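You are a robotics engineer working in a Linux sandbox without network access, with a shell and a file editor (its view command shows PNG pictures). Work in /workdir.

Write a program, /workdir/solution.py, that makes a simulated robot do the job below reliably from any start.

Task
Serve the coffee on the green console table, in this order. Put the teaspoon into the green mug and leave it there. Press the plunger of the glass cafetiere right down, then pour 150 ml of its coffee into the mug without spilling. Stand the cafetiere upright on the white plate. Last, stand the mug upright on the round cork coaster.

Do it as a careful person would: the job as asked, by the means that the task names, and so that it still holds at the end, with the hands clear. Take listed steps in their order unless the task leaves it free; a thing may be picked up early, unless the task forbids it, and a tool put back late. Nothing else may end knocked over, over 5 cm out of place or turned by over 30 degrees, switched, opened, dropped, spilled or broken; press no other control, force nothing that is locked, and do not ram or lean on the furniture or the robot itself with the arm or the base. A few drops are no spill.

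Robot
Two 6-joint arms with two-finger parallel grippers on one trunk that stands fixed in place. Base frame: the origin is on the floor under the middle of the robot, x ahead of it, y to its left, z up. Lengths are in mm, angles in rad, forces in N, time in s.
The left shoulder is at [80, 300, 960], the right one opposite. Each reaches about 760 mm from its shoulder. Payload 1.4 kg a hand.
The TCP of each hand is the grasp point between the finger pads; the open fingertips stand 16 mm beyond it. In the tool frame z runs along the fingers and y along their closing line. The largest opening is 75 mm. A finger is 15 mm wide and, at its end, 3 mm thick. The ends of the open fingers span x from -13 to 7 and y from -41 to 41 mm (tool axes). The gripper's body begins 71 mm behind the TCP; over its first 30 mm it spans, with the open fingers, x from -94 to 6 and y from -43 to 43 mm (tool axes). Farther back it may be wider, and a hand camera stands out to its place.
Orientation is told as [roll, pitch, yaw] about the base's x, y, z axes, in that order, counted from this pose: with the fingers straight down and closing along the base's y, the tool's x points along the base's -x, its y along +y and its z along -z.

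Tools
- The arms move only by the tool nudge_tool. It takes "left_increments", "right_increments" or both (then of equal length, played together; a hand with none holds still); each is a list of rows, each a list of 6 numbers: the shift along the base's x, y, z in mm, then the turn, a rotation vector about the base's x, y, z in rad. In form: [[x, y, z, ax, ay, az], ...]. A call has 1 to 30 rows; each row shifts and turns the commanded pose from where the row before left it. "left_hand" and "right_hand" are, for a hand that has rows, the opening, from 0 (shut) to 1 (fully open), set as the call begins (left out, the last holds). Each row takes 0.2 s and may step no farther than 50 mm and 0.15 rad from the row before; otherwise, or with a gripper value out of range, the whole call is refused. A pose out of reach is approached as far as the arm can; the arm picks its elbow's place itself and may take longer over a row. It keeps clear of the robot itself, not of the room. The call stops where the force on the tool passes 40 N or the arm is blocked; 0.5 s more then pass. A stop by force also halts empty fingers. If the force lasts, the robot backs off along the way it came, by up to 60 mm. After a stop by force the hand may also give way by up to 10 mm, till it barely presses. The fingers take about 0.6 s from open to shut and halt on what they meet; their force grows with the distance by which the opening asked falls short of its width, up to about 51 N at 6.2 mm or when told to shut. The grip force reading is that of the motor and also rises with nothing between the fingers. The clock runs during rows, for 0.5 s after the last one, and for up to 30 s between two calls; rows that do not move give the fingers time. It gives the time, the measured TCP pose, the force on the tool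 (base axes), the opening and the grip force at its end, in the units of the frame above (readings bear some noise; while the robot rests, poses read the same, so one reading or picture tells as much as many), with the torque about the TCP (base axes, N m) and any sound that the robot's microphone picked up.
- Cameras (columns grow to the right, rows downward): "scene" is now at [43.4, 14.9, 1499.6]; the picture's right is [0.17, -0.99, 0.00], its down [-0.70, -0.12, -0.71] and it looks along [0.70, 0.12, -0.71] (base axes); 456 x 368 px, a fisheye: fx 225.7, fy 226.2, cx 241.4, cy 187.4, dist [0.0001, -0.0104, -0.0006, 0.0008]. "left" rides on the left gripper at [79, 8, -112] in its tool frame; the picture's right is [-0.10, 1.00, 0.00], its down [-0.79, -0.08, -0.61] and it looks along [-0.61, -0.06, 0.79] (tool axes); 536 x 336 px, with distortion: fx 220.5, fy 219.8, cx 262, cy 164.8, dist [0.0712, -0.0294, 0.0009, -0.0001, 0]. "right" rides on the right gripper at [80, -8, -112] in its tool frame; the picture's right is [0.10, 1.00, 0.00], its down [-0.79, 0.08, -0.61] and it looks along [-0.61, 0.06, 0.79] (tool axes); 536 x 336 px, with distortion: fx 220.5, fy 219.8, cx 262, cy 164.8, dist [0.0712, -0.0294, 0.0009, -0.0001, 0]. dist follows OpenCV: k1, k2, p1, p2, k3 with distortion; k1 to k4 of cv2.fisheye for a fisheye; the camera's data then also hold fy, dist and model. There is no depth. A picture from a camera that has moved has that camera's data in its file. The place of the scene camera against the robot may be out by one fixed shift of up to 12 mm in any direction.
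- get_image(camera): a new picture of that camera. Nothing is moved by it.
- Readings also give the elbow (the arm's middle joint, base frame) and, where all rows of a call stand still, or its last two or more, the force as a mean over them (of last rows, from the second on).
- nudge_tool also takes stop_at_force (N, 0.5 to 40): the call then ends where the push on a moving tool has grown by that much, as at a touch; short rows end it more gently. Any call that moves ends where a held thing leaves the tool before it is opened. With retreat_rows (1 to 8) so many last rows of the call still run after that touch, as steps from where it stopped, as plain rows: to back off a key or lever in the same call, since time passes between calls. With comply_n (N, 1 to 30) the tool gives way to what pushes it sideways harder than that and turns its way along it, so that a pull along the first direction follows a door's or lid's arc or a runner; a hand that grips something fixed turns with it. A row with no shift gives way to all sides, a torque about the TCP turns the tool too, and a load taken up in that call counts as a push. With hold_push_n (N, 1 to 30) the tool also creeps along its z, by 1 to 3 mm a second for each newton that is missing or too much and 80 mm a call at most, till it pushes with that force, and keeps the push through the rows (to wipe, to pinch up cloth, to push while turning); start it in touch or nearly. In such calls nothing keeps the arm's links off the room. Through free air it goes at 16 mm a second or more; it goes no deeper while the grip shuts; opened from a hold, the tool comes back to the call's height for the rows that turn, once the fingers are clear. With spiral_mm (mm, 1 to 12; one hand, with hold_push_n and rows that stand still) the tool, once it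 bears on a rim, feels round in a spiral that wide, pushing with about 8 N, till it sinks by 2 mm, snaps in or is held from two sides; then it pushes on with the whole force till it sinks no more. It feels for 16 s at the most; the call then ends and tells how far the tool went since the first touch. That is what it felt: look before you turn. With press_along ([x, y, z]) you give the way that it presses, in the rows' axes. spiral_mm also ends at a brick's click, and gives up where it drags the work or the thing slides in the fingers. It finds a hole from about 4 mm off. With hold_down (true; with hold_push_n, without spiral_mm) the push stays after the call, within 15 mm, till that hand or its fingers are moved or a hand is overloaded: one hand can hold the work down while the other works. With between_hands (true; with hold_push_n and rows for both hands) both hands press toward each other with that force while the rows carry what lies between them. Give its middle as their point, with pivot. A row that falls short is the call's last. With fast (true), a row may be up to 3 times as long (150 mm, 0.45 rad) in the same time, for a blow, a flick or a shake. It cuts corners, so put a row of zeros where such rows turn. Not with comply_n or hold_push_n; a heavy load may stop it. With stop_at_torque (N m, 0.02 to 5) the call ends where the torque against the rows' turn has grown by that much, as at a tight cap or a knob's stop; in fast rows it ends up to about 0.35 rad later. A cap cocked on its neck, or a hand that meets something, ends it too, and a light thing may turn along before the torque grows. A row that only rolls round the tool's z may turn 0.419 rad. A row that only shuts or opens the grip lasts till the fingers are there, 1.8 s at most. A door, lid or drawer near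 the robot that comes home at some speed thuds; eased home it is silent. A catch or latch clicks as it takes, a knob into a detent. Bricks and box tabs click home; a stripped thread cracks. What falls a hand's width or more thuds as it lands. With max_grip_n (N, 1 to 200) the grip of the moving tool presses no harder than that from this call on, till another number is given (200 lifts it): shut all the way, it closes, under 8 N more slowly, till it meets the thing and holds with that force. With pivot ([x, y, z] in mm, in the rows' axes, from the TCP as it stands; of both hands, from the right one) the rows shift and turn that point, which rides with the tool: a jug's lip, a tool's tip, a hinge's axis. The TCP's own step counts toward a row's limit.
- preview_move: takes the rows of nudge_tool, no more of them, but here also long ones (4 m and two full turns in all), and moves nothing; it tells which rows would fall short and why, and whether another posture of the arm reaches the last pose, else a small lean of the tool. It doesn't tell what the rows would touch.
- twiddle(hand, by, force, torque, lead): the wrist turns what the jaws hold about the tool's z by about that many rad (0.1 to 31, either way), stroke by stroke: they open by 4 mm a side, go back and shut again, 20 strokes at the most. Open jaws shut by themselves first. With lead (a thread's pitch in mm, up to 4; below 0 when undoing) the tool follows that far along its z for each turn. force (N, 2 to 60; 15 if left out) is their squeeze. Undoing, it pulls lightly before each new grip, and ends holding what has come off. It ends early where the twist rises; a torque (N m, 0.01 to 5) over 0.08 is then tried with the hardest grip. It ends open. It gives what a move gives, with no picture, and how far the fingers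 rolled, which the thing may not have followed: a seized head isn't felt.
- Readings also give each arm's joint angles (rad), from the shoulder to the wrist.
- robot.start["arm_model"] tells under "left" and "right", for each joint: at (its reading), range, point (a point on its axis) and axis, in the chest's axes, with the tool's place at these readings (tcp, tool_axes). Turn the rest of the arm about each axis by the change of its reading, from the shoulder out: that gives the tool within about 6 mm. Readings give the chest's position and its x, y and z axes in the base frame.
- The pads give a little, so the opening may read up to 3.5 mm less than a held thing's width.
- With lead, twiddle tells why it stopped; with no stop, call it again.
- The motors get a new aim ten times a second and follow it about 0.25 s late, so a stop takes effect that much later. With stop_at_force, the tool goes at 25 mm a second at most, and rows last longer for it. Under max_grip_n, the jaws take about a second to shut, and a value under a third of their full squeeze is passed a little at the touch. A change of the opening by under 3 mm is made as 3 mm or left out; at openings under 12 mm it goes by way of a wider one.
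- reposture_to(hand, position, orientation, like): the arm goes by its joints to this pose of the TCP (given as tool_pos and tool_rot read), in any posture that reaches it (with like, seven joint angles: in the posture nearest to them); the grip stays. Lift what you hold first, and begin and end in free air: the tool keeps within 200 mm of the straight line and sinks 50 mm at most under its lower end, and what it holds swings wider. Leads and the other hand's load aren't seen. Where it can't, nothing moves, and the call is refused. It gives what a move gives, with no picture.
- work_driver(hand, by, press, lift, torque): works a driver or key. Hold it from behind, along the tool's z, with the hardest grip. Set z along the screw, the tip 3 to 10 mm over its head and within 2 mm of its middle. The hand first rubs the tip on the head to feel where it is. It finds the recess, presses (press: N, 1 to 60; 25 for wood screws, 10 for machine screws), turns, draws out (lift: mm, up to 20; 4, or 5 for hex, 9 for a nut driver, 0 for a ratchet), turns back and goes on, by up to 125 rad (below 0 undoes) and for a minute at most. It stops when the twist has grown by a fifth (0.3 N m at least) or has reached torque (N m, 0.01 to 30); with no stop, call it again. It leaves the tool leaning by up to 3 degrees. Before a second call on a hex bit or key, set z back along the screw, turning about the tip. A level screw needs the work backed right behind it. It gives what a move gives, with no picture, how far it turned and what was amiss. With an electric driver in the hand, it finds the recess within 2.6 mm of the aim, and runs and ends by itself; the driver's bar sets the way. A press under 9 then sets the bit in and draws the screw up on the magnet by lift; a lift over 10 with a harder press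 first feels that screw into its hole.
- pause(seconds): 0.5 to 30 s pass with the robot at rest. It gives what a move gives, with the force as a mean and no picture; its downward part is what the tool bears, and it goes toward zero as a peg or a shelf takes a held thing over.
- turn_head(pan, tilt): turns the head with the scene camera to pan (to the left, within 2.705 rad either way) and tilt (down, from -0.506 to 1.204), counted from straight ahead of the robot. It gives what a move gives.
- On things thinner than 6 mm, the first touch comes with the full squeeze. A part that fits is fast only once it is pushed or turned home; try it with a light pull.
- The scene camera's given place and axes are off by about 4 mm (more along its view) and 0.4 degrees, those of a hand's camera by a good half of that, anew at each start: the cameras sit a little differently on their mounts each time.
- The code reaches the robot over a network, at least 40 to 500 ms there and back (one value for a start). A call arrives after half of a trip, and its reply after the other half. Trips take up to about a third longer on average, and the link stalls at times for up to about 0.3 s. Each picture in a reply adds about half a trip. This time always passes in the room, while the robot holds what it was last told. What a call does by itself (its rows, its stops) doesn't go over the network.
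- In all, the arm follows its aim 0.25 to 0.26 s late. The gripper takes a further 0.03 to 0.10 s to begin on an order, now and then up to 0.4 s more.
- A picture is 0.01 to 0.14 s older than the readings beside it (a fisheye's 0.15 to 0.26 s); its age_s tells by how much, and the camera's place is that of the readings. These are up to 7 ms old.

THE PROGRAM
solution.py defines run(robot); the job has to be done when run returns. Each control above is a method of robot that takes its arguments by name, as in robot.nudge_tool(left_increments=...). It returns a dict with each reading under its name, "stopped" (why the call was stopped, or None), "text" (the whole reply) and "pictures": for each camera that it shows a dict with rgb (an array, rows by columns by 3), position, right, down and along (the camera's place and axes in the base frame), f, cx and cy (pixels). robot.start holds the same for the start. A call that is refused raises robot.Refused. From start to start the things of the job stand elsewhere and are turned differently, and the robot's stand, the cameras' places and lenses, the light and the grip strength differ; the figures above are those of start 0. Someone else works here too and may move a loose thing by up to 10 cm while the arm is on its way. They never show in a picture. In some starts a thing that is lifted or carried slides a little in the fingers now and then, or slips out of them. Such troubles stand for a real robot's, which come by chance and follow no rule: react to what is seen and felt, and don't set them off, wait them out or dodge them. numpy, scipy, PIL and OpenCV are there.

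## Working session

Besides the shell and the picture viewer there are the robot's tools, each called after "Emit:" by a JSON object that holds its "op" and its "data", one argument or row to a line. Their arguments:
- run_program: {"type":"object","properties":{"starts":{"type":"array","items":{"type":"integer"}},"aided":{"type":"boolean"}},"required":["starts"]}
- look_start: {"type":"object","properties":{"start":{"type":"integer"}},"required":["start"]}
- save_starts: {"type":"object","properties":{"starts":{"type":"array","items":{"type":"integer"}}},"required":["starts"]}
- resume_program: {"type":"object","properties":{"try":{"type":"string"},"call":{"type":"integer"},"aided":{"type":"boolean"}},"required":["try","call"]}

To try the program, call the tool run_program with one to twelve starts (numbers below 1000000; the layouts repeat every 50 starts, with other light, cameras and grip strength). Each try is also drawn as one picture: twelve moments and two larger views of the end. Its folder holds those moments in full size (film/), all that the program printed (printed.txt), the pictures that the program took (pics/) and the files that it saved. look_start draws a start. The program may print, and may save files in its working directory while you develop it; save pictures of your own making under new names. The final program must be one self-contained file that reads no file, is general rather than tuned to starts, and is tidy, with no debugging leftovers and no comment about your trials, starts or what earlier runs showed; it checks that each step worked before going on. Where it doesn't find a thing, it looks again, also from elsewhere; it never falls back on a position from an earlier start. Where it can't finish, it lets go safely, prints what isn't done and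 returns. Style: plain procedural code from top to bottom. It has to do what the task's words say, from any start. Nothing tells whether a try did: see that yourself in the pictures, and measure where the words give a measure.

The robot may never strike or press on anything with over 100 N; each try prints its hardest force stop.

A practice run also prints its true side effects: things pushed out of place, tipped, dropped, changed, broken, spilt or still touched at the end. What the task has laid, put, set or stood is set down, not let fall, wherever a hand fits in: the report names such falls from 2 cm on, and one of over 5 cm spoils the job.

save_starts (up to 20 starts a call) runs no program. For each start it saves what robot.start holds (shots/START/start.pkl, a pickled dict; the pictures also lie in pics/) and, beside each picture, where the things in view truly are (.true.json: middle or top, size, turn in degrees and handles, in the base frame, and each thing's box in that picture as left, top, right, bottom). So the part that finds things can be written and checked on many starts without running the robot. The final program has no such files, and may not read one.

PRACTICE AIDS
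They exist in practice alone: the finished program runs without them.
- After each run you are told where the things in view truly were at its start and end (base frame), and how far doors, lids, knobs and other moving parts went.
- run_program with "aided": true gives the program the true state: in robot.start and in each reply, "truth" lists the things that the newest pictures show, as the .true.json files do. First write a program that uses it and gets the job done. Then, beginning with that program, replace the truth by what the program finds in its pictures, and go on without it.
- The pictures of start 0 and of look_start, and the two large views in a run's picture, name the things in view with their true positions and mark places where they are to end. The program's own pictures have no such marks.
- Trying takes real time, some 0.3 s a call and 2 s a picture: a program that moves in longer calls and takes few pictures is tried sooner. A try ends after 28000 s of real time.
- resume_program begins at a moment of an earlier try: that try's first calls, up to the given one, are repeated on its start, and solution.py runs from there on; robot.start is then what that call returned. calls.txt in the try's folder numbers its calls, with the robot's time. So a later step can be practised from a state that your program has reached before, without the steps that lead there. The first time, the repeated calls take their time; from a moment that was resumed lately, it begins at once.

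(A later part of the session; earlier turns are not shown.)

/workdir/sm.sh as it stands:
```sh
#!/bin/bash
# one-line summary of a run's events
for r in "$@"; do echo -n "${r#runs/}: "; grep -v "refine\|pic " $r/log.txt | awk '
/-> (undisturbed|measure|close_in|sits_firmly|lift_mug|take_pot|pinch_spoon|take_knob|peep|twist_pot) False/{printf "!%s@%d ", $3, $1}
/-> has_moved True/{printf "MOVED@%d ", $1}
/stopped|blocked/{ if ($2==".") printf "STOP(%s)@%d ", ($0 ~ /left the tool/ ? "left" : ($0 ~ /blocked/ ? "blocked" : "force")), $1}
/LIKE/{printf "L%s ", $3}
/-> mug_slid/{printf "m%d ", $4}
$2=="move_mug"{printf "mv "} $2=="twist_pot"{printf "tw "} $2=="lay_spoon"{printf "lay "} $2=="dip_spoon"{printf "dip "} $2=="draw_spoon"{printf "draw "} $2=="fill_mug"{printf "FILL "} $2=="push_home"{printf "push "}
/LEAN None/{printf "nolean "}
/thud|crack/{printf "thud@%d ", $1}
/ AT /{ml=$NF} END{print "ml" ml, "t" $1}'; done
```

Emit:
{"op": "run_program", "data": {
  "starts": [195,146,147,148,149,187,160,156,178,168]
}}

```text
start 195: the program ran to its end; ended at 413 s after 225 calls; force stops 0; side effects: none; picture: runs/051_start195/film.png
truly, at the start (base frame, mm): teaspoon middle [475.0, 111.0, 919.0], turned 74.0 degrees; green mug middle [657.0, 144.0, 962.0], turned 67.0 degrees; cafetiere plunger middle [654.0, -41.0, 1115.0], slid to 0.2 (shut 0.0, open 118.0); cafetiere middle [629.0, -52.0, 996.0], turned -156.0 degrees; side plate middle [560.0, -250.0, 922.0], turned -180.0 degrees; coaster middle [628.0, 392.0, 915.0], turned 125.0 degrees; left console drawer middle [597.0, 176.0, 808.0], slid to 0.0 (shut 0.0, open 270.0); middle console drawer middle [597.0, -140.0, 808.0], slid to 0.0 (shut 0.0, open 270.0); right console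 drawer middle [597.0, -457.0, 808.0], slid to 0.0 (shut 0.0, open 270.0)
truly, at the end (base frame, mm): teaspoon middle [627.0, 404.0, 979.0], turned -110.0 degrees; green mug middle [630.0, 411.0, 968.0], turned 79.0 degrees; cafetiere plunger middle [562.0, -255.0, 1004.0], slid to 118.0 (shut 0.0, open 118.0); cafetiere middle [584.0, -271.0, 1002.0], turned -36.0 degrees; side plate middle [560.0, -250.0, 922.0], turned -180.0 degrees; coaster middle [628.0, 392.0, 915.0], turned 125.0 degrees; cafetiere lid middle [562.0, -255.0, 1100.0], turned -35.0 degrees; right console drawer middle [597.0, -457.0, 808.0], slid to 0.0 (shut 0.0, open 270.0); blender dial middle [691.0, -568.0, 986.0], turned to 0.0 degrees (shut 0.0, open 90.0)
truly, parts that move: cafetiere plunger slides from 0 (shut) to 118 (open) mm: 0.2 at the start, 0.2 to 118 on the way, 118 at the end; left console drawer slides from 0 (shut) to 270 (open) mm: 0 at the start, 0 to 0 on the way, 0 at the end; middle console drawer slides from 0 (shut) to 270 (open) mm: 0 at the start, 0 to 0 on the way, 0 at the end; right console drawer slides from 0 (shut) to 270 (open) mm: 0 at the start, 0 to 0 on the way, 0 at the end; blender dial turns from 0 (shut) to 90 (open) degrees: 0 at the start, 0 to 0 on the way, 0 at the end

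start 146: the program ran to its end; ended at 511 s after 298 calls; force stops 0; side effects: none; picture: runs/051_start146/film.png
truly, at the start (base frame, mm): teaspoon middle [446.0, 179.0, 919.0], turned 158.0 degrees; green mug middle [596.0, 146.0, 962.0], turned -113.0 degrees; cafetiere plunger middle [607.0, -87.0, 1115.0], slid to 0.2 (shut 0.0, open 118.0); cafetiere middle [594.0, -62.0, 996.0], turned 117.0 degrees; side plate middle [492.0, -299.0, 922.0], turned 17.0 degrees; coaster middle [559.0, 372.0, 915.0], turned 94.0 degrees; left console drawer middle [547.0, 176.0, 808.0], slid to 0.0 (shut 0.0, open 270.0); right console drawer middle [547.0, -457.0, 808.0], slid to 0.0 (shut 0.0, open 270.0); middle console drawer middle [547.0, -140.0, 808.0], slid to 0.0 (shut 0.0, open 270.0); colander middle [590.0, 195.0, 604.0], turned -145.0 degrees; cafetiere lid middle [607.0, -87.0, 1094.0], turned 117.0 degrees; mixing bowl middle [590.0, 195.0, 578.0], turned -180.0 degrees; blender dial middle [641.0, -568.0, 986.0], turned to 0.0 degrees (shut 0.0, open 90.0)
truly, at the end (base frame, mm): teaspoon middle [577.0, 360.0, 985.0], turned 165.0 degrees; green mug middle [548.0, 359.0, 968.0], turned -146.0 degrees; cafetiere plunger middle [490.0, -291.0, 1004.0], slid to 118.0 (shut 0.0, open 118.0); cafetiere middle [512.0, -309.0, 1002.0], turned -39.0 degrees; side plate middle [492.0, -299.0, 922.0], turned 17.0 degrees; coaster middle [559.0, 372.0, 915.0], turned 94.0 degrees; cafetiere lid middle [490.0, -291.0, 1100.0], turned -38.0 degrees; right console drawer middle [547.0, -457.0, 808.0], slid to 0.0 (shut 0.0, open 270.0); blender dial middle [641.0, -568.0, 986.0], turned to 0.0 degrees (shut 0.0, open 90.0); grey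 cookbook middle [730.0, -440.0, 1054.0], turned -180.0 degrees; black cookbook middle [732.0, -400.0, 1058.0], turned -180.0 degrees; left console drawer middle [547.0, 176.0, 808.0], slid to 0.0 (shut 0.0, open 270.0); red cookbook middle [734.0, -360.0, 1051.0], turned -180.0 degrees; white cookbook middle [737.0, -326.0, 1041.0], turned -180.0 degrees
truly, parts that move: cafetiere plunger slides from 0 (shut) to 118 (open) mm: 0.2 at the start, 0.2 to 118 on the way, 118 at the end; left console drawer slides from 0 (shut) to 270 (open) mm: 0 at the start, 0 to 0 on the way, 0 at the end; right console drawer slides from 0 (shut) to 270 (open) mm: 0 at the start, 0 to 0 on the way, 0 at the end; middle console drawer slides from 0 (shut) to 270 (open) mm: 0 at the start, 0 to 0 on the way, 0 at the end; blender dial turns from 0 (shut) to 90 (open) degrees: 0 at the start, 0 to 0 on the way, 0 at the end; blender rotor turns from 0 (shut) to 360 (open) degrees: -0 at the start, -0 to -0 on the way, -0 at the end

start 147: the program ran to its end; ended at 339 s after 204 calls; force stops 0; side effects: none; picture: runs/051_start147/film.png
truly, at the start (base frame, mm): teaspoon middle [417.0, 62.0, 919.0], turned -100.0 degrees; green mug middle [586.0, 173.0, 962.0], turned 93.0 degrees; cafetiere plunger middle [589.0, -18.0, 1115.0], slid to 0.2 (shut 0.0, open 118.0); cafetiere middle [564.0, -29.0, 996.0], turned -156.0 degrees; side plate middle [465.0, -284.0, 922.0], turned -2.0 degrees; coaster middle [591.0, 315.0, 915.0], turned 17.0 degrees; left console drawer middle [547.0, 176.0, 808.0], slid to 0.0 (shut 0.0, open 270.0); coaster middle [528.0, -457.0, 790.0], turned -180.0 degrees; right console drawer middle [547.0, -457.0,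 808.0], slid to 0.0 (shut 0.0, open 270.0); blender dial middle [641.0, -568.0, 986.0], turned to 0.0 degrees (shut 0.0, open 90.0); cafetiere lid middle [589.0, -18.0, 1094.0], turned -156.0 degrees
truly, at the end (base frame, mm): teaspoon middle [610.0, 310.0, 986.0], turned -164.0 degrees; green mug middle [592.0, 330.0, 968.0], turned 90.0 degrees; cafetiere plunger middle [462.0, -287.0, 1004.0], slid to 118.0 (shut 0.0, open 118.0); cafetiere middle [485.0, -303.0, 1002.0], turned -34.0 degrees; side plate middle [465.0, -284.0, 922.0], turned -2.0 degrees; coaster middle [591.0, 315.0, 915.0], turned 17.0 degrees; cafetiere lid middle [462.0, -287.0, 1100.0], turned -34.0 degrees; right console drawer middle [547.0, -457.0, 808.0], slid to 0.0 (shut 0.0, open 270.0); blender dial middle [641.0, -568.0, 986.0], turned to 0.0 degrees (shut 0.0, open 90.0); grey cookbook middle [730.0, -440.0, 1054.0], turned -180.0 degrees; black cookbook middle [732.0, -400.0, 1058.0], turned -180.0 degrees; red cookbook middle [734.0, -360.0, 1051.0], turned -180.0 degrees; left console drawer middle [547.0, 176.0, 808.0], slid to 0.0 (shut 0.0, open 270.0); white cookbook middle [737.0, -326.0, 1041.0], turned -180.0 degrees
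truly, parts that move: cafetiere plunger slides from 0 (shut) to 118 (open) mm: 0.2 at the start, 0.2 to 118 on the way, 118 at the end; left console drawer slides from 0 (shut) to 270 (open) mm: 0 at the start, 0 to 0 on the way, 0 at the end; right console drawer slides from 0 (shut) to 270 (open) mm: 0 at the start, 0 to 0 on the way, 0 at the end; blender dial turns from 0 (shut) to 90 (open) degrees: 0 at the start, 0 to 0 on the way, 0 at the end; middle console drawer slides from 0 (shut) to 270 (open) mm: 0 at the start, 0 to 0 on the way, 0 at the end; blender rotor turns from 0 (shut) to 360 (open) degrees: -0 at the start, -0 to -0 on the way, -0 at the end

start 148: the program ran to its end; ended at 347 s after 204 calls; force stops 0; side effects: none; picture: runs/051_start148/film.png
truly, at the start (base frame, mm): teaspoon middle [416.0, 18.0, 919.0], turned 75.0 degrees; green mug middle [545.0, 39.0, 962.0], turned -6.0 degrees; cafetiere plunger middle [560.0, -111.0, 1115.0], slid to 0.2 (shut 0.0, open 118.0); cafetiere middle [588.0, -114.0, 996.0], turned -6.0 degrees; side plate middle [483.0, -319.0, 922.0], turned -12.0 degrees; coaster middle [622.0, 274.0, 915.0], turned -168.0 degrees; middle console drawer middle [547.0, -190.0, 808.0], slid to 0.0 (shut 0.0, open 270.0); left console drawer middle [547.0, 126.0, 808.0], slid to 0.0 (shut 0.0, open 270.0); tongs middle [592.0, -145.0, 802.0], turned -180.0 degrees; cafetiere lid middle [560.0, -111.0, 1094.0], turned -6.0 degrees; right console drawer middle [547.0, -507.0, 808.0], slid to 0.0 (shut 0.0, open 270.0); colander middle [590.0, 145.0, 604.0], turned -145.0 degrees; mixing bowl middle [590.0, 145.0, 578.0], turned -180.0 degrees
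truly, at the end (base frame, mm): teaspoon middle [634.0, 276.0, 985.0], turned -160.0 degrees; green mug middle [636.0, 271.0, 968.0], turned -8.0 degrees; cafetiere plunger middle [487.0, -322.0, 1004.0], slid to 118.0 (shut 0.0, open 118.0); cafetiere middle [507.0, -341.0, 1002.0], turned -45.0 degrees; side plate middle [483.0, -319.0, 922.0], turned -12.0 degrees; coaster middle [623.0, 274.0, 915.0], turned -168.0 degrees; cafetiere lid middle [487.0, -322.0, 1100.0], turned -45.0 degrees; right console drawer middle [547.0, -507.0, 808.0], slid to 0.0 (shut 0.0, open 270.0); blender dial middle [641.0, -618.0, 986.0], turned to 0.0 degrees (shut 0.0, open 90.0); black cookbook middle [732.0, -450.0, 1058.0], turned -180.0 degrees; red cookbook middle [734.0, -410.0, 1051.0], turned -180.0 degrees; grey cookbook middle [730.0, -490.0, 1054.0], turned -180.0 degrees; white cookbook middle [737.0, -376.0, 1041.0], turned -180.0 degrees; cream cookbook middle [738.0, -349.0, 1039.0], turned -180.0 degrees; middle console drawer middle [547.0, -190.0, 808.0], slid to 0.0 (shut 0.0, open 270.0)
truly, parts that move: cafetiere plunger slides from 0 (shut) to 118 (open) mm: 0.2 at the start, 0.2 to 118 on the way, 118 at the end; middle console drawer slides from 0 (shut) to 270 (open) mm: 0 at the start, 0 to 0 on the way, 0 at the end; left console drawer slides from 0 (shut) to 270 (open) mm: 0 at the start, 0 to 0 on the way, 0 at the end; right console drawer slides from 0 (shut) to 270 (open) mm: 0 at the start, 0 to 0 on the way, 0 at the end; blender dial turns from 0 (shut) to 90 (open) degrees: 0 at the start, 0 to 0 on the way, 0 at the end; blender rotor turns from 0 (shut) to 360 (open) degrees: -0 at the start, -0 to -0 on the way, -0 at the end

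start 149: the program ran to its end; ended at 420 s after 228 calls; force stops 0; side effects: none; picture: runs/051_start149/film.png
truly, at the start (base frame, mm): teaspoon middle [429.0, 38.0, 919.0], turned 91.0 degrees; green mug middle [626.0, 104.0, 962.0], turned -178.0 degrees; cafetiere plunger middle [578.0, -68.0, 1115.0], slid to 0.2 (shut 0.0, open 118.0); cafetiere middle [566.0, -43.0, 996.0], turned 116.0 degrees; side plate middle [472.0, -259.0, 922.0], turned 175.0 degrees; coaster middle [478.0, 352.0, 915.0], turned -44.0 degrees; right console drawer middle [547.0, -457.0, 808.0], slid to 0.0 (shut 0.0, open 270.0); left console drawer middle [547.0, 176.0, 808.0], slid to 0.0 (shut 0.0, open 270.0); middle console drawer middle [547.0, -140.0, 808.0], slid to 0.0 (shut 0.0, open 270.0); blender dial middle [641.0, -568.0, 986.0], turned to 0.0 degrees (shut 0.0, open 90.0); colander middle [590.0, 195.0, 604.0], turned -145.0 degrees; mixing bowl middle [590.0, 195.0, 578.0], turned -180.0 degrees
truly, at the end (base frame, mm): teaspoon middle [485.0, 344.0, 982.0], turned 163.0 degrees; green mug middle [460.0, 353.0, 968.0], turned 173.0 degrees; cafetiere plunger middle [473.0, -265.0, 1004.0], slid to 118.0 (shut 0.0, open 118.0); cafetiere middle [497.0, -280.0, 1002.0], turned -33.0 degrees; side plate middle [472.0, -259.0, 922.0], turned 175.0 degrees; coaster middle [478.0, 352.0, 915.0], turned -44.0 degrees; cafetiere lid middle [473.0, -265.0, 1100.0], turned -32.0 degrees; right console drawer middle [547.0, -457.0, 808.0], slid to 0.0 (shut 0.0, open 270.0); blender dial middle [641.0, -568.0, 986.0], turned to 0.0 degrees (shut 0.0, open 90.0); grey cookbook middle [730.0, -440.0, 1054.0], turned -180.0 degrees; black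 cookbook middle [732.0, -400.0, 1058.0], turned -180.0 degrees; red cookbook middle [734.0, -360.0, 1051.0], turned -180.0 degrees; white cookbook middle [737.0, -326.0, 1041.0], turned -180.0 degrees; left console drawer middle [547.0, 176.0, 808.0], slid to 0.0 (shut 0.0, open 270.0); cream cookbook middle [738.0, -299.0, 1039.0], turned -180.0 degrees
truly, parts that move: cafetiere plunger slides from 0 (shut) to 118 (open) mm: 0.2 at the start, 0.2 to 118 on the way, 118 at the end; right console drawer slides from 0 (shut) to 270 (open) mm: 0 at the start, 0 to 0 on the way, 0 at the end; left console drawer slides from 0 (shut) to 270 (open) mm: 0 at the start, 0 to 0 on the way, 0 at the end; middle console drawer slides from 0 (shut) to 270 (open) mm: 0 at the start, 0 to 0 on the way, 0 at the end; blender dial turns from 0 (shut) to 90 (open) degrees: 0 at the start, 0 to 0 on the way, 0 at the end; blender rotor turns from 0 (shut) to 360 (open) degrees: -0 at the start, -0 to -0 on the way, -0 at the end

start 187: the program ran to its end; ended at 284 s after 184 calls; force stops 0; side effects: none; picture: runs/051_start187/film.png
truly, at the start (base frame, mm): teaspoon middle [435.0, 230.0, 919.0], turned 68.0 degrees; green mug middle [562.0, 143.0, 962.0], turned 125.0 degrees; cafetiere plunger middle [520.0, 0.0, 1115.0], slid to 0.2 (shut 0.0, open 118.0); cafetiere middle [520.0, -28.0, 996.0], turned -90.0 degrees; side plate middle [482.0, -262.0, 922.0], turned -99.0 degrees; coaster middle [596.0, 361.0, 915.0], turned 156.0 degrees; left console drawer middle [547.0, 226.0, 808.0], slid to 0.0 (shut 0.0, open 270.0); fork middle [598.0, 227.0, 798.0], turned -180.0 degrees; middle console drawer middle [547.0, -90.0, 808.0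], slid to 0.0 (shut 0.0, open 270.0); right console drawer middle [547.0, -407.0, 808.0], slid to 0.0 (shut 0.0, open 270.0); cafetiere lid middle [520.0, 0.0, 1094.0], turned -90.0 degrees; colander middle [590.0, 245.0, 604.0], turned -145.0 degrees; mixing bowl middle [590.0, 245.0, 578.0], turned -180.0 degrees; blender dial middle [641.0, -518.0, 986.0], turned to 0.0 degrees (shut 0.0, open 90.0)
truly, at the end (base frame, mm): teaspoon middle [594.0, 367.0, 981.0], turned -141.0 degrees; green mug middle [578.0, 379.0, 968.0], turned 121.0 degrees; cafetiere plunger middle [484.0, -265.0, 1004.0], slid to 118.0 (shut 0.0, open 118.0); cafetiere middle [508.0, -279.0, 1002.0], turned -31.0 degrees; side plate middle [482.0, -262.0, 922.0], turned -99.0 degrees; coaster middle [596.0, 361.0, 915.0], turned 156.0 degrees; cafetiere lid middle [484.0, -265.0, 1100.0], turned -31.0 degrees; blender dial middle [641.0, -518.0, 986.0], turned to 0.0 degrees (shut 0.0, open 90.0); right console drawer middle [547.0, -407.0, 808.0], slid to 0.0 (shut 0.0, open 270.0); left console drawer middle [547.0, 226.0, 808.0], slid to 0.0 (shut 0.0, open 270.0); grey cookbook middle [730.0, -390.0, 1054.0], turned -180.0 degrees; black cookbook middle [732.0, -350.0, 1058.0], turned -180.0 degrees; red cookbook middle [734.0, -310.0, 1051.0], turned -180.0 degrees; blender jug middle [710.0, -524.0, 1195.0], turned -168.0 degrees; blender rotor middle [738.0, -518.0, 1099.0], turned to -0.0 degrees (shut 0.0, open 360.0); white cookbook middle [737.0, -276.0, 1041.0], turned -180.0 degrees
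truly, parts that move: cafetiere plunger slides from 0 (shut) to 118 (open) mm: 0.2 at the start, 0.2 to 118 on the way, 118 at the end; left console drawer slides from 0 (shut) to 270 (open) mm: 0 at the start, 0 to 0 on the way, 0 at the end; middle console drawer slides from 0 (shut) to 270 (open) mm: 0 at the start, 0 to 0 on the way, 0 at the end; right console drawer slides from 0 (shut) to 270 (open) mm: 0 at the start, 0 to 0 on the way, 0 at the end; blender dial turns from 0 (shut) to 90 (open) degrees: 0 at the start, 0 to 0 on the way, 0 at the end; blender rotor turns from 0 (shut) to 360 (open) degrees: -0 at the start, -0 to -0 on the way, -0 at the end

start 160: the program ran to its end; ended at 306 s after 185 calls; force stops 0; side effects: none; picture: runs/051_start160/film.png
truly, at the start (base frame, mm): teaspoon middle [395.0, 107.0, 919.0], turned -180.0 degrees; green mug middle [545.0, 106.0, 962.0], turned 63.0 degrees; cafetiere plunger middle [434.0, -54.0, 1115.0], slid to 0.2 (shut 0.0, open 118.0); cafetiere middle [406.0, -57.0, 996.0], turned -173.0 degrees; side plate middle [415.0, -339.0, 922.0], turned -90.0 degrees; coaster middle [426.0, 343.0, 915.0], turned -6.0 degrees; left console drawer middle [497.0, 176.0, 808.0], slid to 0.0 (shut 0.0, open 270.0); right console drawer middle [497.0, -457.0, 808.0], slid to 0.0 (shut 0.0, open 270.0); blender dial middle [591.0, -568.0, 986.0], turned to 0.0 degrees (shut 0.0, open 90.0); cafetiere lid middle [434.0, -54.0, 1094.0], turned -173.0 degrees; grey cookbook middle [680.0, -440.0, 1054.0], turned -180.0 degrees; black cookbook middle [682.0, -400.0, 1058.0], turned -180.0 degrees
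truly, at the end (base frame, mm): teaspoon middle [448.0, 340.0, 984.0], turned -169.0 degrees; green mug middle [443.0, 355.0, 968.0], turned 62.0 degrees; cafetiere plunger middle [417.0, -337.0, 1004.0], slid to 118.0 (shut 0.0, open 118.0); cafetiere middle [436.0, -358.0, 1002.0], turned -48.0 degrees; side plate middle [415.0, -339.0, 922.0], turned -90.0 degrees; coaster middle [427.0, 342.0, 915.0], turned -7.0 degrees; cafetiere lid middle [417.0, -337.0, 1100.0], turned -48.0 degrees; blender dial middle [591.0, -568.0, 986.0], turned to 0.0 degrees (shut 0.0, open 90.0); right console drawer middle [497.0, -457.0, 808.0], slid to 0.0 (shut 0.0, open 270.0); grey cookbook middle [680.0, -440.0, 1054.0], turned -180.0 degrees; black cookbook middle [682.0, -400.0, 1058.0], turned -180.0 degrees; red cookbook middle [684.0, -360.0, 1051.0], turned -180.0 degrees; white cookbook middle [687.0, -326.0, 1041.0], turned -180.0 degrees; cream cookbook middle [688.0, -299.0, 1039.0], turned -180.0 degrees; left console drawer middle [497.0, 176.0, 808.0], slid to 0.0 (shut 0.0, open 270.0); blender jug middle [660.0, -574.0, 1195.0], turned -168.0 degrees
truly, parts that move: cafetiere plunger slides from 0 (shut) to 118 (open) mm: 0.2 at the start, 0.2 to 118 on the way, 118 at the end; left console drawer slides from 0 (shut) to 270 (open) mm: 0 at the start, 0 to 0 on the way, 0 at the end; right console drawer slides from 0 (shut) to 270 (open) mm: 0 at the start, 0 to 0 on the way, 0 at the end; blender dial turns from 0 (shut) to 90 (open) degrees: 0 at the start, 0 to 0 on the way, 0 at the end; middle console drawer slides from 0 (shut) to 270 (open) mm: 0 at the start, 0 to 0 on the way, 0 at the end; blender rotor turns from 0 (shut) to 360 (open) degrees: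 -0 at the start, -0 to -0 on the way, -0 at the end

start 156: the program ran to its end; ended at 314 s after 197 calls; force stops 0; side effects: none; picture: runs/051_start156/film.png
truly, at the start (base frame, mm): teaspoon middle [417.0, 50.0, 919.0], turned 104.0 degrees; green mug middle [565.0, 65.0, 962.0], turned -6.0 degrees; cafetiere plunger middle [535.0, -64.0, 1115.0], slid to 0.2 (shut 0.0, open 118.0); cafetiere middle [554.0, -84.0, 996.0], turned -47.0 degrees; side plate middle [510.0, -289.0, 922.0], turned -175.0 degrees; coaster middle [578.0, 225.0, 915.0], turned 16.0 degrees; middle console drawer middle [547.0, -190.0, 808.0], slid to 0.0 (shut 0.0, open 270.0); left console drawer middle [547.0, 126.0, 808.0], slid to 0.0 (shut 0.0, open 270.0); right console drawer middle [547.0, -507.0, 808.0], slid to 0.0 (shut 0.0, open 270.0); cafetiere lid middle [535.0, -64.0, 1094.0], turned -47.0 degrees; colander middle [590.0, 145.0, 604.0], turned -145.0 degrees; mixing bowl middle [590.0, 145.0, 578.0], turned -180.0 degrees
truly, at the end (base frame, mm): teaspoon middle [577.0, 223.0, 981.0], turned -158.0 degrees; green mug middle [589.0, 220.0, 968.0], turned -1.0 degrees; cafetiere plunger middle [511.0, -290.0, 1004.0], slid to 118.0 (shut 0.0, open 118.0); cafetiere middle [533.0, -307.0, 1002.0], turned -37.0 degrees; side plate middle [510.0, -289.0, 922.0], turned -175.0 degrees; coaster middle [578.0, 225.0, 915.0], turned 16.0 degrees; cafetiere lid middle [511.0, -290.0, 1100.0], turned -38.0 degrees; right console drawer middle [547.0, -507.0, 808.0], slid to 0.0 (shut 0.0, open 270.0); blender dial middle [641.0, -618.0, 986.0], turned to 0.0 degrees (shut 0.0, open 90.0); black cookbook middle [732.0, -450.0, 1058.0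], turned -180.0 degrees; red cookbook middle [734.0, -410.0, 1051.0], turned -180.0 degrees; grey cookbook middle [730.0, -490.0, 1054.0], turned -180.0 degrees; white cookbook middle [737.0, -376.0, 1041.0], turned -180.0 degrees; middle console drawer middle [547.0, -190.0, 808.0], slid to 0.0 (shut 0.0, open 270.0); cream cookbook middle [738.0, -349.0, 1039.0], turned -180.0 degrees
truly, parts that move: cafetiere plunger slides from 0 (shut) to 118 (open) mm: 0.2 at the start, 0.2 to 118 on the way, 118 at the end; middle console drawer slides from 0 (shut) to 270 (open) mm: 0 at the start, 0 to 0 on the way, 0 at the end; left console drawer slides from 0 (shut) to 270 (open) mm: 0 at the start, 0 to 0 on the way, 0 at the end; right console drawer slides from 0 (shut) to 270 (open) mm: 0 at the start, 0 to 0 on the way, 0 at the end; blender dial turns from 0 (shut) to 90 (open) degrees: 0 at the start, 0 to 0 on the way, 0 at the end

start 178: the program ran to its end; ended at 307 s after 193 calls; force stops 0; side effects: none; picture: runs/051_start178/film.png
truly, at the start (base frame, mm): teaspoon middle [418.0, 149.0, 919.0], turned 81.0 degrees; green mug middle [537.0, 46.0, 962.0], turned 46.0 degrees; cafetiere plunger middle [553.0, -112.0, 1115.0], slid to 0.2 (shut 0.0, open 118.0); cafetiere middle [579.0, -121.0, 996.0], turned -18.0 degrees; side plate middle [496.0, -393.0, 922.0], turned -169.0 degrees; coaster middle [576.0, 256.0, 915.0], turned -44.0 degrees; middle console drawer middle [547.0, -190.0, 808.0], slid to 0.0 (shut 0.0, open 270.0); left console drawer middle [547.0, 126.0, 808.0], slid to 0.0 (shut 0.0, open 270.0); right console drawer middle [547.0, -507.0, 808.0], slid to 0.0 (shut 0.0, open 270.0); cafetiere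 lid middle [553.0, -112.0, 1094.0], turned -18.0 degrees; colander middle [590.0, 145.0, 604.0], turned -145.0 degrees; mixing bowl middle [590.0, 145.0, 578.0], turned -180.0 degrees
truly, at the end (base frame, mm): teaspoon middle [590.0, 252.0, 984.0], turned -165.0 degrees; green mug middle [589.0, 265.0, 968.0], turned 48.0 degrees; cafetiere plunger middle [494.0, -393.0, 1004.0], slid to 118.0 (shut 0.0, open 118.0); cafetiere middle [512.0, -414.0, 1002.0], turned -49.0 degrees; side plate middle [496.0, -393.0, 922.0], turned -169.0 degrees; coaster middle [576.0, 256.0, 915.0], turned -44.0 degrees; cafetiere lid middle [494.0, -393.0, 1100.0], turned -50.0 degrees; right console drawer middle [547.0, -507.0, 808.0], slid to 0.0 (shut 0.0, open 270.0); blender dial middle [641.0, -618.0, 986.0], turned to 0.0 degrees (shut 0.0, open 90.0); black cookbook middle [732.0, -450.0, 1058.0], turned -180.0 degrees; red cookbook middle [734.0, -410.0, 1051.0], turned -180.0 degrees; grey cookbook middle [730.0, -490.0, 1054.0], turned -180.0 degrees; white cookbook middle [737.0, -376.0, 1041.0], turned -180.0 degrees; middle console drawer middle [547.0, -190.0, 808.0], slid to 0.0 (shut 0.0, open 270.0); cream cookbook middle [738.0, -349.0, 1039.0], turned -180.0 degrees
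truly, parts that move: cafetiere plunger slides from 0 (shut) to 118 (open) mm: 0.2 at the start, 0.2 to 118 on the way, 118 at the end; middle console drawer slides from 0 (shut) to 270 (open) mm: 0 at the start, 0 to 0 on the way, 0 at the end; left console drawer slides from 0 (shut) to 270 (open) mm: 0 at the start, 0 to 0 on the way, 0 at the end; right console drawer slides from 0 (shut) to 270 (open) mm: 0 at the start, 0 to 0 on the way, 0 at the end; blender dial turns from 0 (shut) to 90 (open) degrees: 0 at the start, 0 to 0 on the way, 0 at the end; blender rotor turns from 0 (shut) to 360 (open) degrees: -0 at the start, -0 to -0 on the way, -0 at the end

start 168: the program ran to its end; ended at 390 s after 201 calls; force stops 0; side effects: none; picture: runs/051_start168/film.png
truly, at the start (base frame, mm): teaspoon middle [430.0, 80.0, 919.0], turned -90.0 degrees; green mug middle [517.0, 129.0, 962.0], turned 73.0 degrees; cafetiere plunger middle [565.0, -66.0, 1115.0], slid to 0.2 (shut 0.0, open 118.0); cafetiere middle [590.0, -53.0, 996.0], turned 27.0 degrees; side plate middle [470.0, -277.0, 922.0], turned -88.0 degrees; coaster middle [515.0, 285.0, 915.0], turned 172.0 degrees; right console drawer middle [547.0, -457.0, 808.0], slid to 0.0 (shut 0.0, open 270.0); left console drawer middle [547.0, 176.0, 808.0], slid to 0.0 (shut 0.0, open 270.0); middle console drawer middle [547.0, -140.0, 808.0], slid to 0.0 (shut 0.0, open 270.0); blender dial middle [641.0, -568.0, 986.0], turned to 0.0 degrees (shut 0.0, open 90.0); colander middle [590.0, 195.0, 604.0], turned -145.0 degrees; mixing bowl middle [590.0, 195.0, 578.0], turned -180.0 degrees
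truly, at the end (base frame, mm): teaspoon middle [533.0, 275.0, 987.0], turned -164.0 degrees; green mug middle [519.0, 299.0, 968.0], turned 71.0 degrees; cafetiere plunger middle [474.0, -275.0, 1004.0], slid to 118.0 (shut 0.0, open 118.0); cafetiere middle [495.0, -293.0, 1002.0], turned -39.0 degrees; side plate middle [470.0, -277.0, 922.0], turned -87.0 degrees; coaster middle [515.0, 285.0, 915.0], turned 172.0 degrees; cafetiere lid middle [474.0, -275.0, 1100.0], turned -40.0 degrees; right console drawer middle [547.0, -457.0, 808.0], slid to 0.0 (shut 0.0, open 270.0); blender dial middle [641.0, -568.0, 986.0], turned to 0.0 degrees (shut 0.0, open 90.0); grey cookbook middle [730.0, -440.0, 1054.0], turned -180.0 degrees; black cookbook middle [732.0, -400.0, 1058.0], turned -180.0 degrees; red cookbook middle [734.0, -360.0, 1051.0], turned -180.0 degrees; left console drawer middle [547.0, 176.0, 808.0], slid to 0.0 (shut 0.0, open 270.0); white cookbook middle [737.0, -326.0, 1041.0], turned -180.0 degrees
truly, parts that move: cafetiere plunger slides from 0 (shut) to 118 (open) mm: 0.2 at the start, 0.2 to 118 on the way, 118 at the end; right console drawer slides from 0 (shut) to 270 (open) mm: 0 at the start, 0 to 0 on the way, 0 at the end; left console drawer slides from 0 (shut) to 270 (open) mm: 0 at the start, 0 to 0 on the way, 0 at the end; middle console drawer slides from 0 (shut) to 270 (open) mm: 0 at the start, 0 to 0 on the way, 0 at the end; blender dial turns from 0 (shut) to 90 (open) degrees: 0 at the start, 0 to 0 on the way, 0 at the end; blender rotor turns from 0 (shut) to 360 (open) degrees: -0 at the start, -0 to -0 on the way, -0 at the end
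```

```bash
cd /workdir && cp -r src src_051 && ./sm.sh runs/051* 2>&1 | cut -c1-400; wc -l src/p*.py
```

```text
051_start146: dip push STOP(blocked)@102 mv m-2 tw tw L0.77 FILL L0.74 L0.11 !sits_firmly@334 L0.50 !sits_firmly@370 L0.38 !sits_firmly@405 L0.81 L0.72 L0.80 L0.96 L0.94 m-6 m-4 ml154 t509.6
051_start147: dip push mv m0 tw L0.92 FILL L0.96 L0.67 L0.83 L0.78 L0.86 m-3 m-3 ml156 t338.2
051_start148: dip push STOP(blocked)@104 tw tw L0.84 FILL L0.92 L0.93 L0.77 L0.80 L0.91 L0.77 m0 m-1 ml153 t345.6
051_start149: dip push STOP(blocked)@102 mv m0 tw tw L0.78 FILL L0.94 L0.75 L0.49 L0.80 L0.91 L0.90 m-2 m-2 ml151 t418.3
051_start156: dip push STOP(blocked)@96 tw L0.69 FILL L0.92 L0.84 L0.77 L0.76 L0.90 L0.91 m-6 m-6 ml161 t313.0
051_start160: dip push tw L0.82 FILL L0.87 L0.65 L0.88 L0.86 L0.62 m-4 m-4 ml154 t305.3
051_start168: dip push STOP(blocked)@102 tw tw L0.75 FILL L0.99 L0.78 L0.52 L0.89 L0.92 L0.78 m-3 m-2 ml150 t387.9
051_start178: dip push STOP(blocked)@96 tw L0.88 FILL L0.96 L0.89 L0.63 L0.75 L0.72 L0.74 m-7 m-8 ml152 t306.0
051_start187: dip push mv STOP(left)@126 L0.75 FILL L0.90 L0.90 L0.60 L0.88 L0.83 L0.94 m-1 m-1 ml154 t283.3
051_start195: dip push STOP(blocked)@107 mv m-1 tw L0.94 FILL L0.98 L0.97 L0.95 L0.66 L0.77 L0.78 L0.89 m-3 m-3 ml158 t411.3
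  180 src/p1.py
  388 src/p2.py
  211 src/p3.py
  483 src/p4.py
  421 src/p5.py
  189 src/p6.py
   48 src/p9.py
 1920 total
```

```bash
cd /workdir && ls runs | tail -15; ls runs/051_start195
```

```text
046_start137
047_start137
048_start137
049_start137
050_start137
051_start146
051_start147
051_start148
051_start149
051_start156
051_start160
051_start168
051_start178
051_start187
051_start195
calls.txt
film
film.png
log.txt
moves.pkl
pics
printed.txt
snap_1.pkl
snap_2.pkl
snap_3.pkl
snap_4.pkl
snap_5.pkl
snap_6.pkl
snap_7.pkl
snap_8.pkl
solution.py
views.pkl
```

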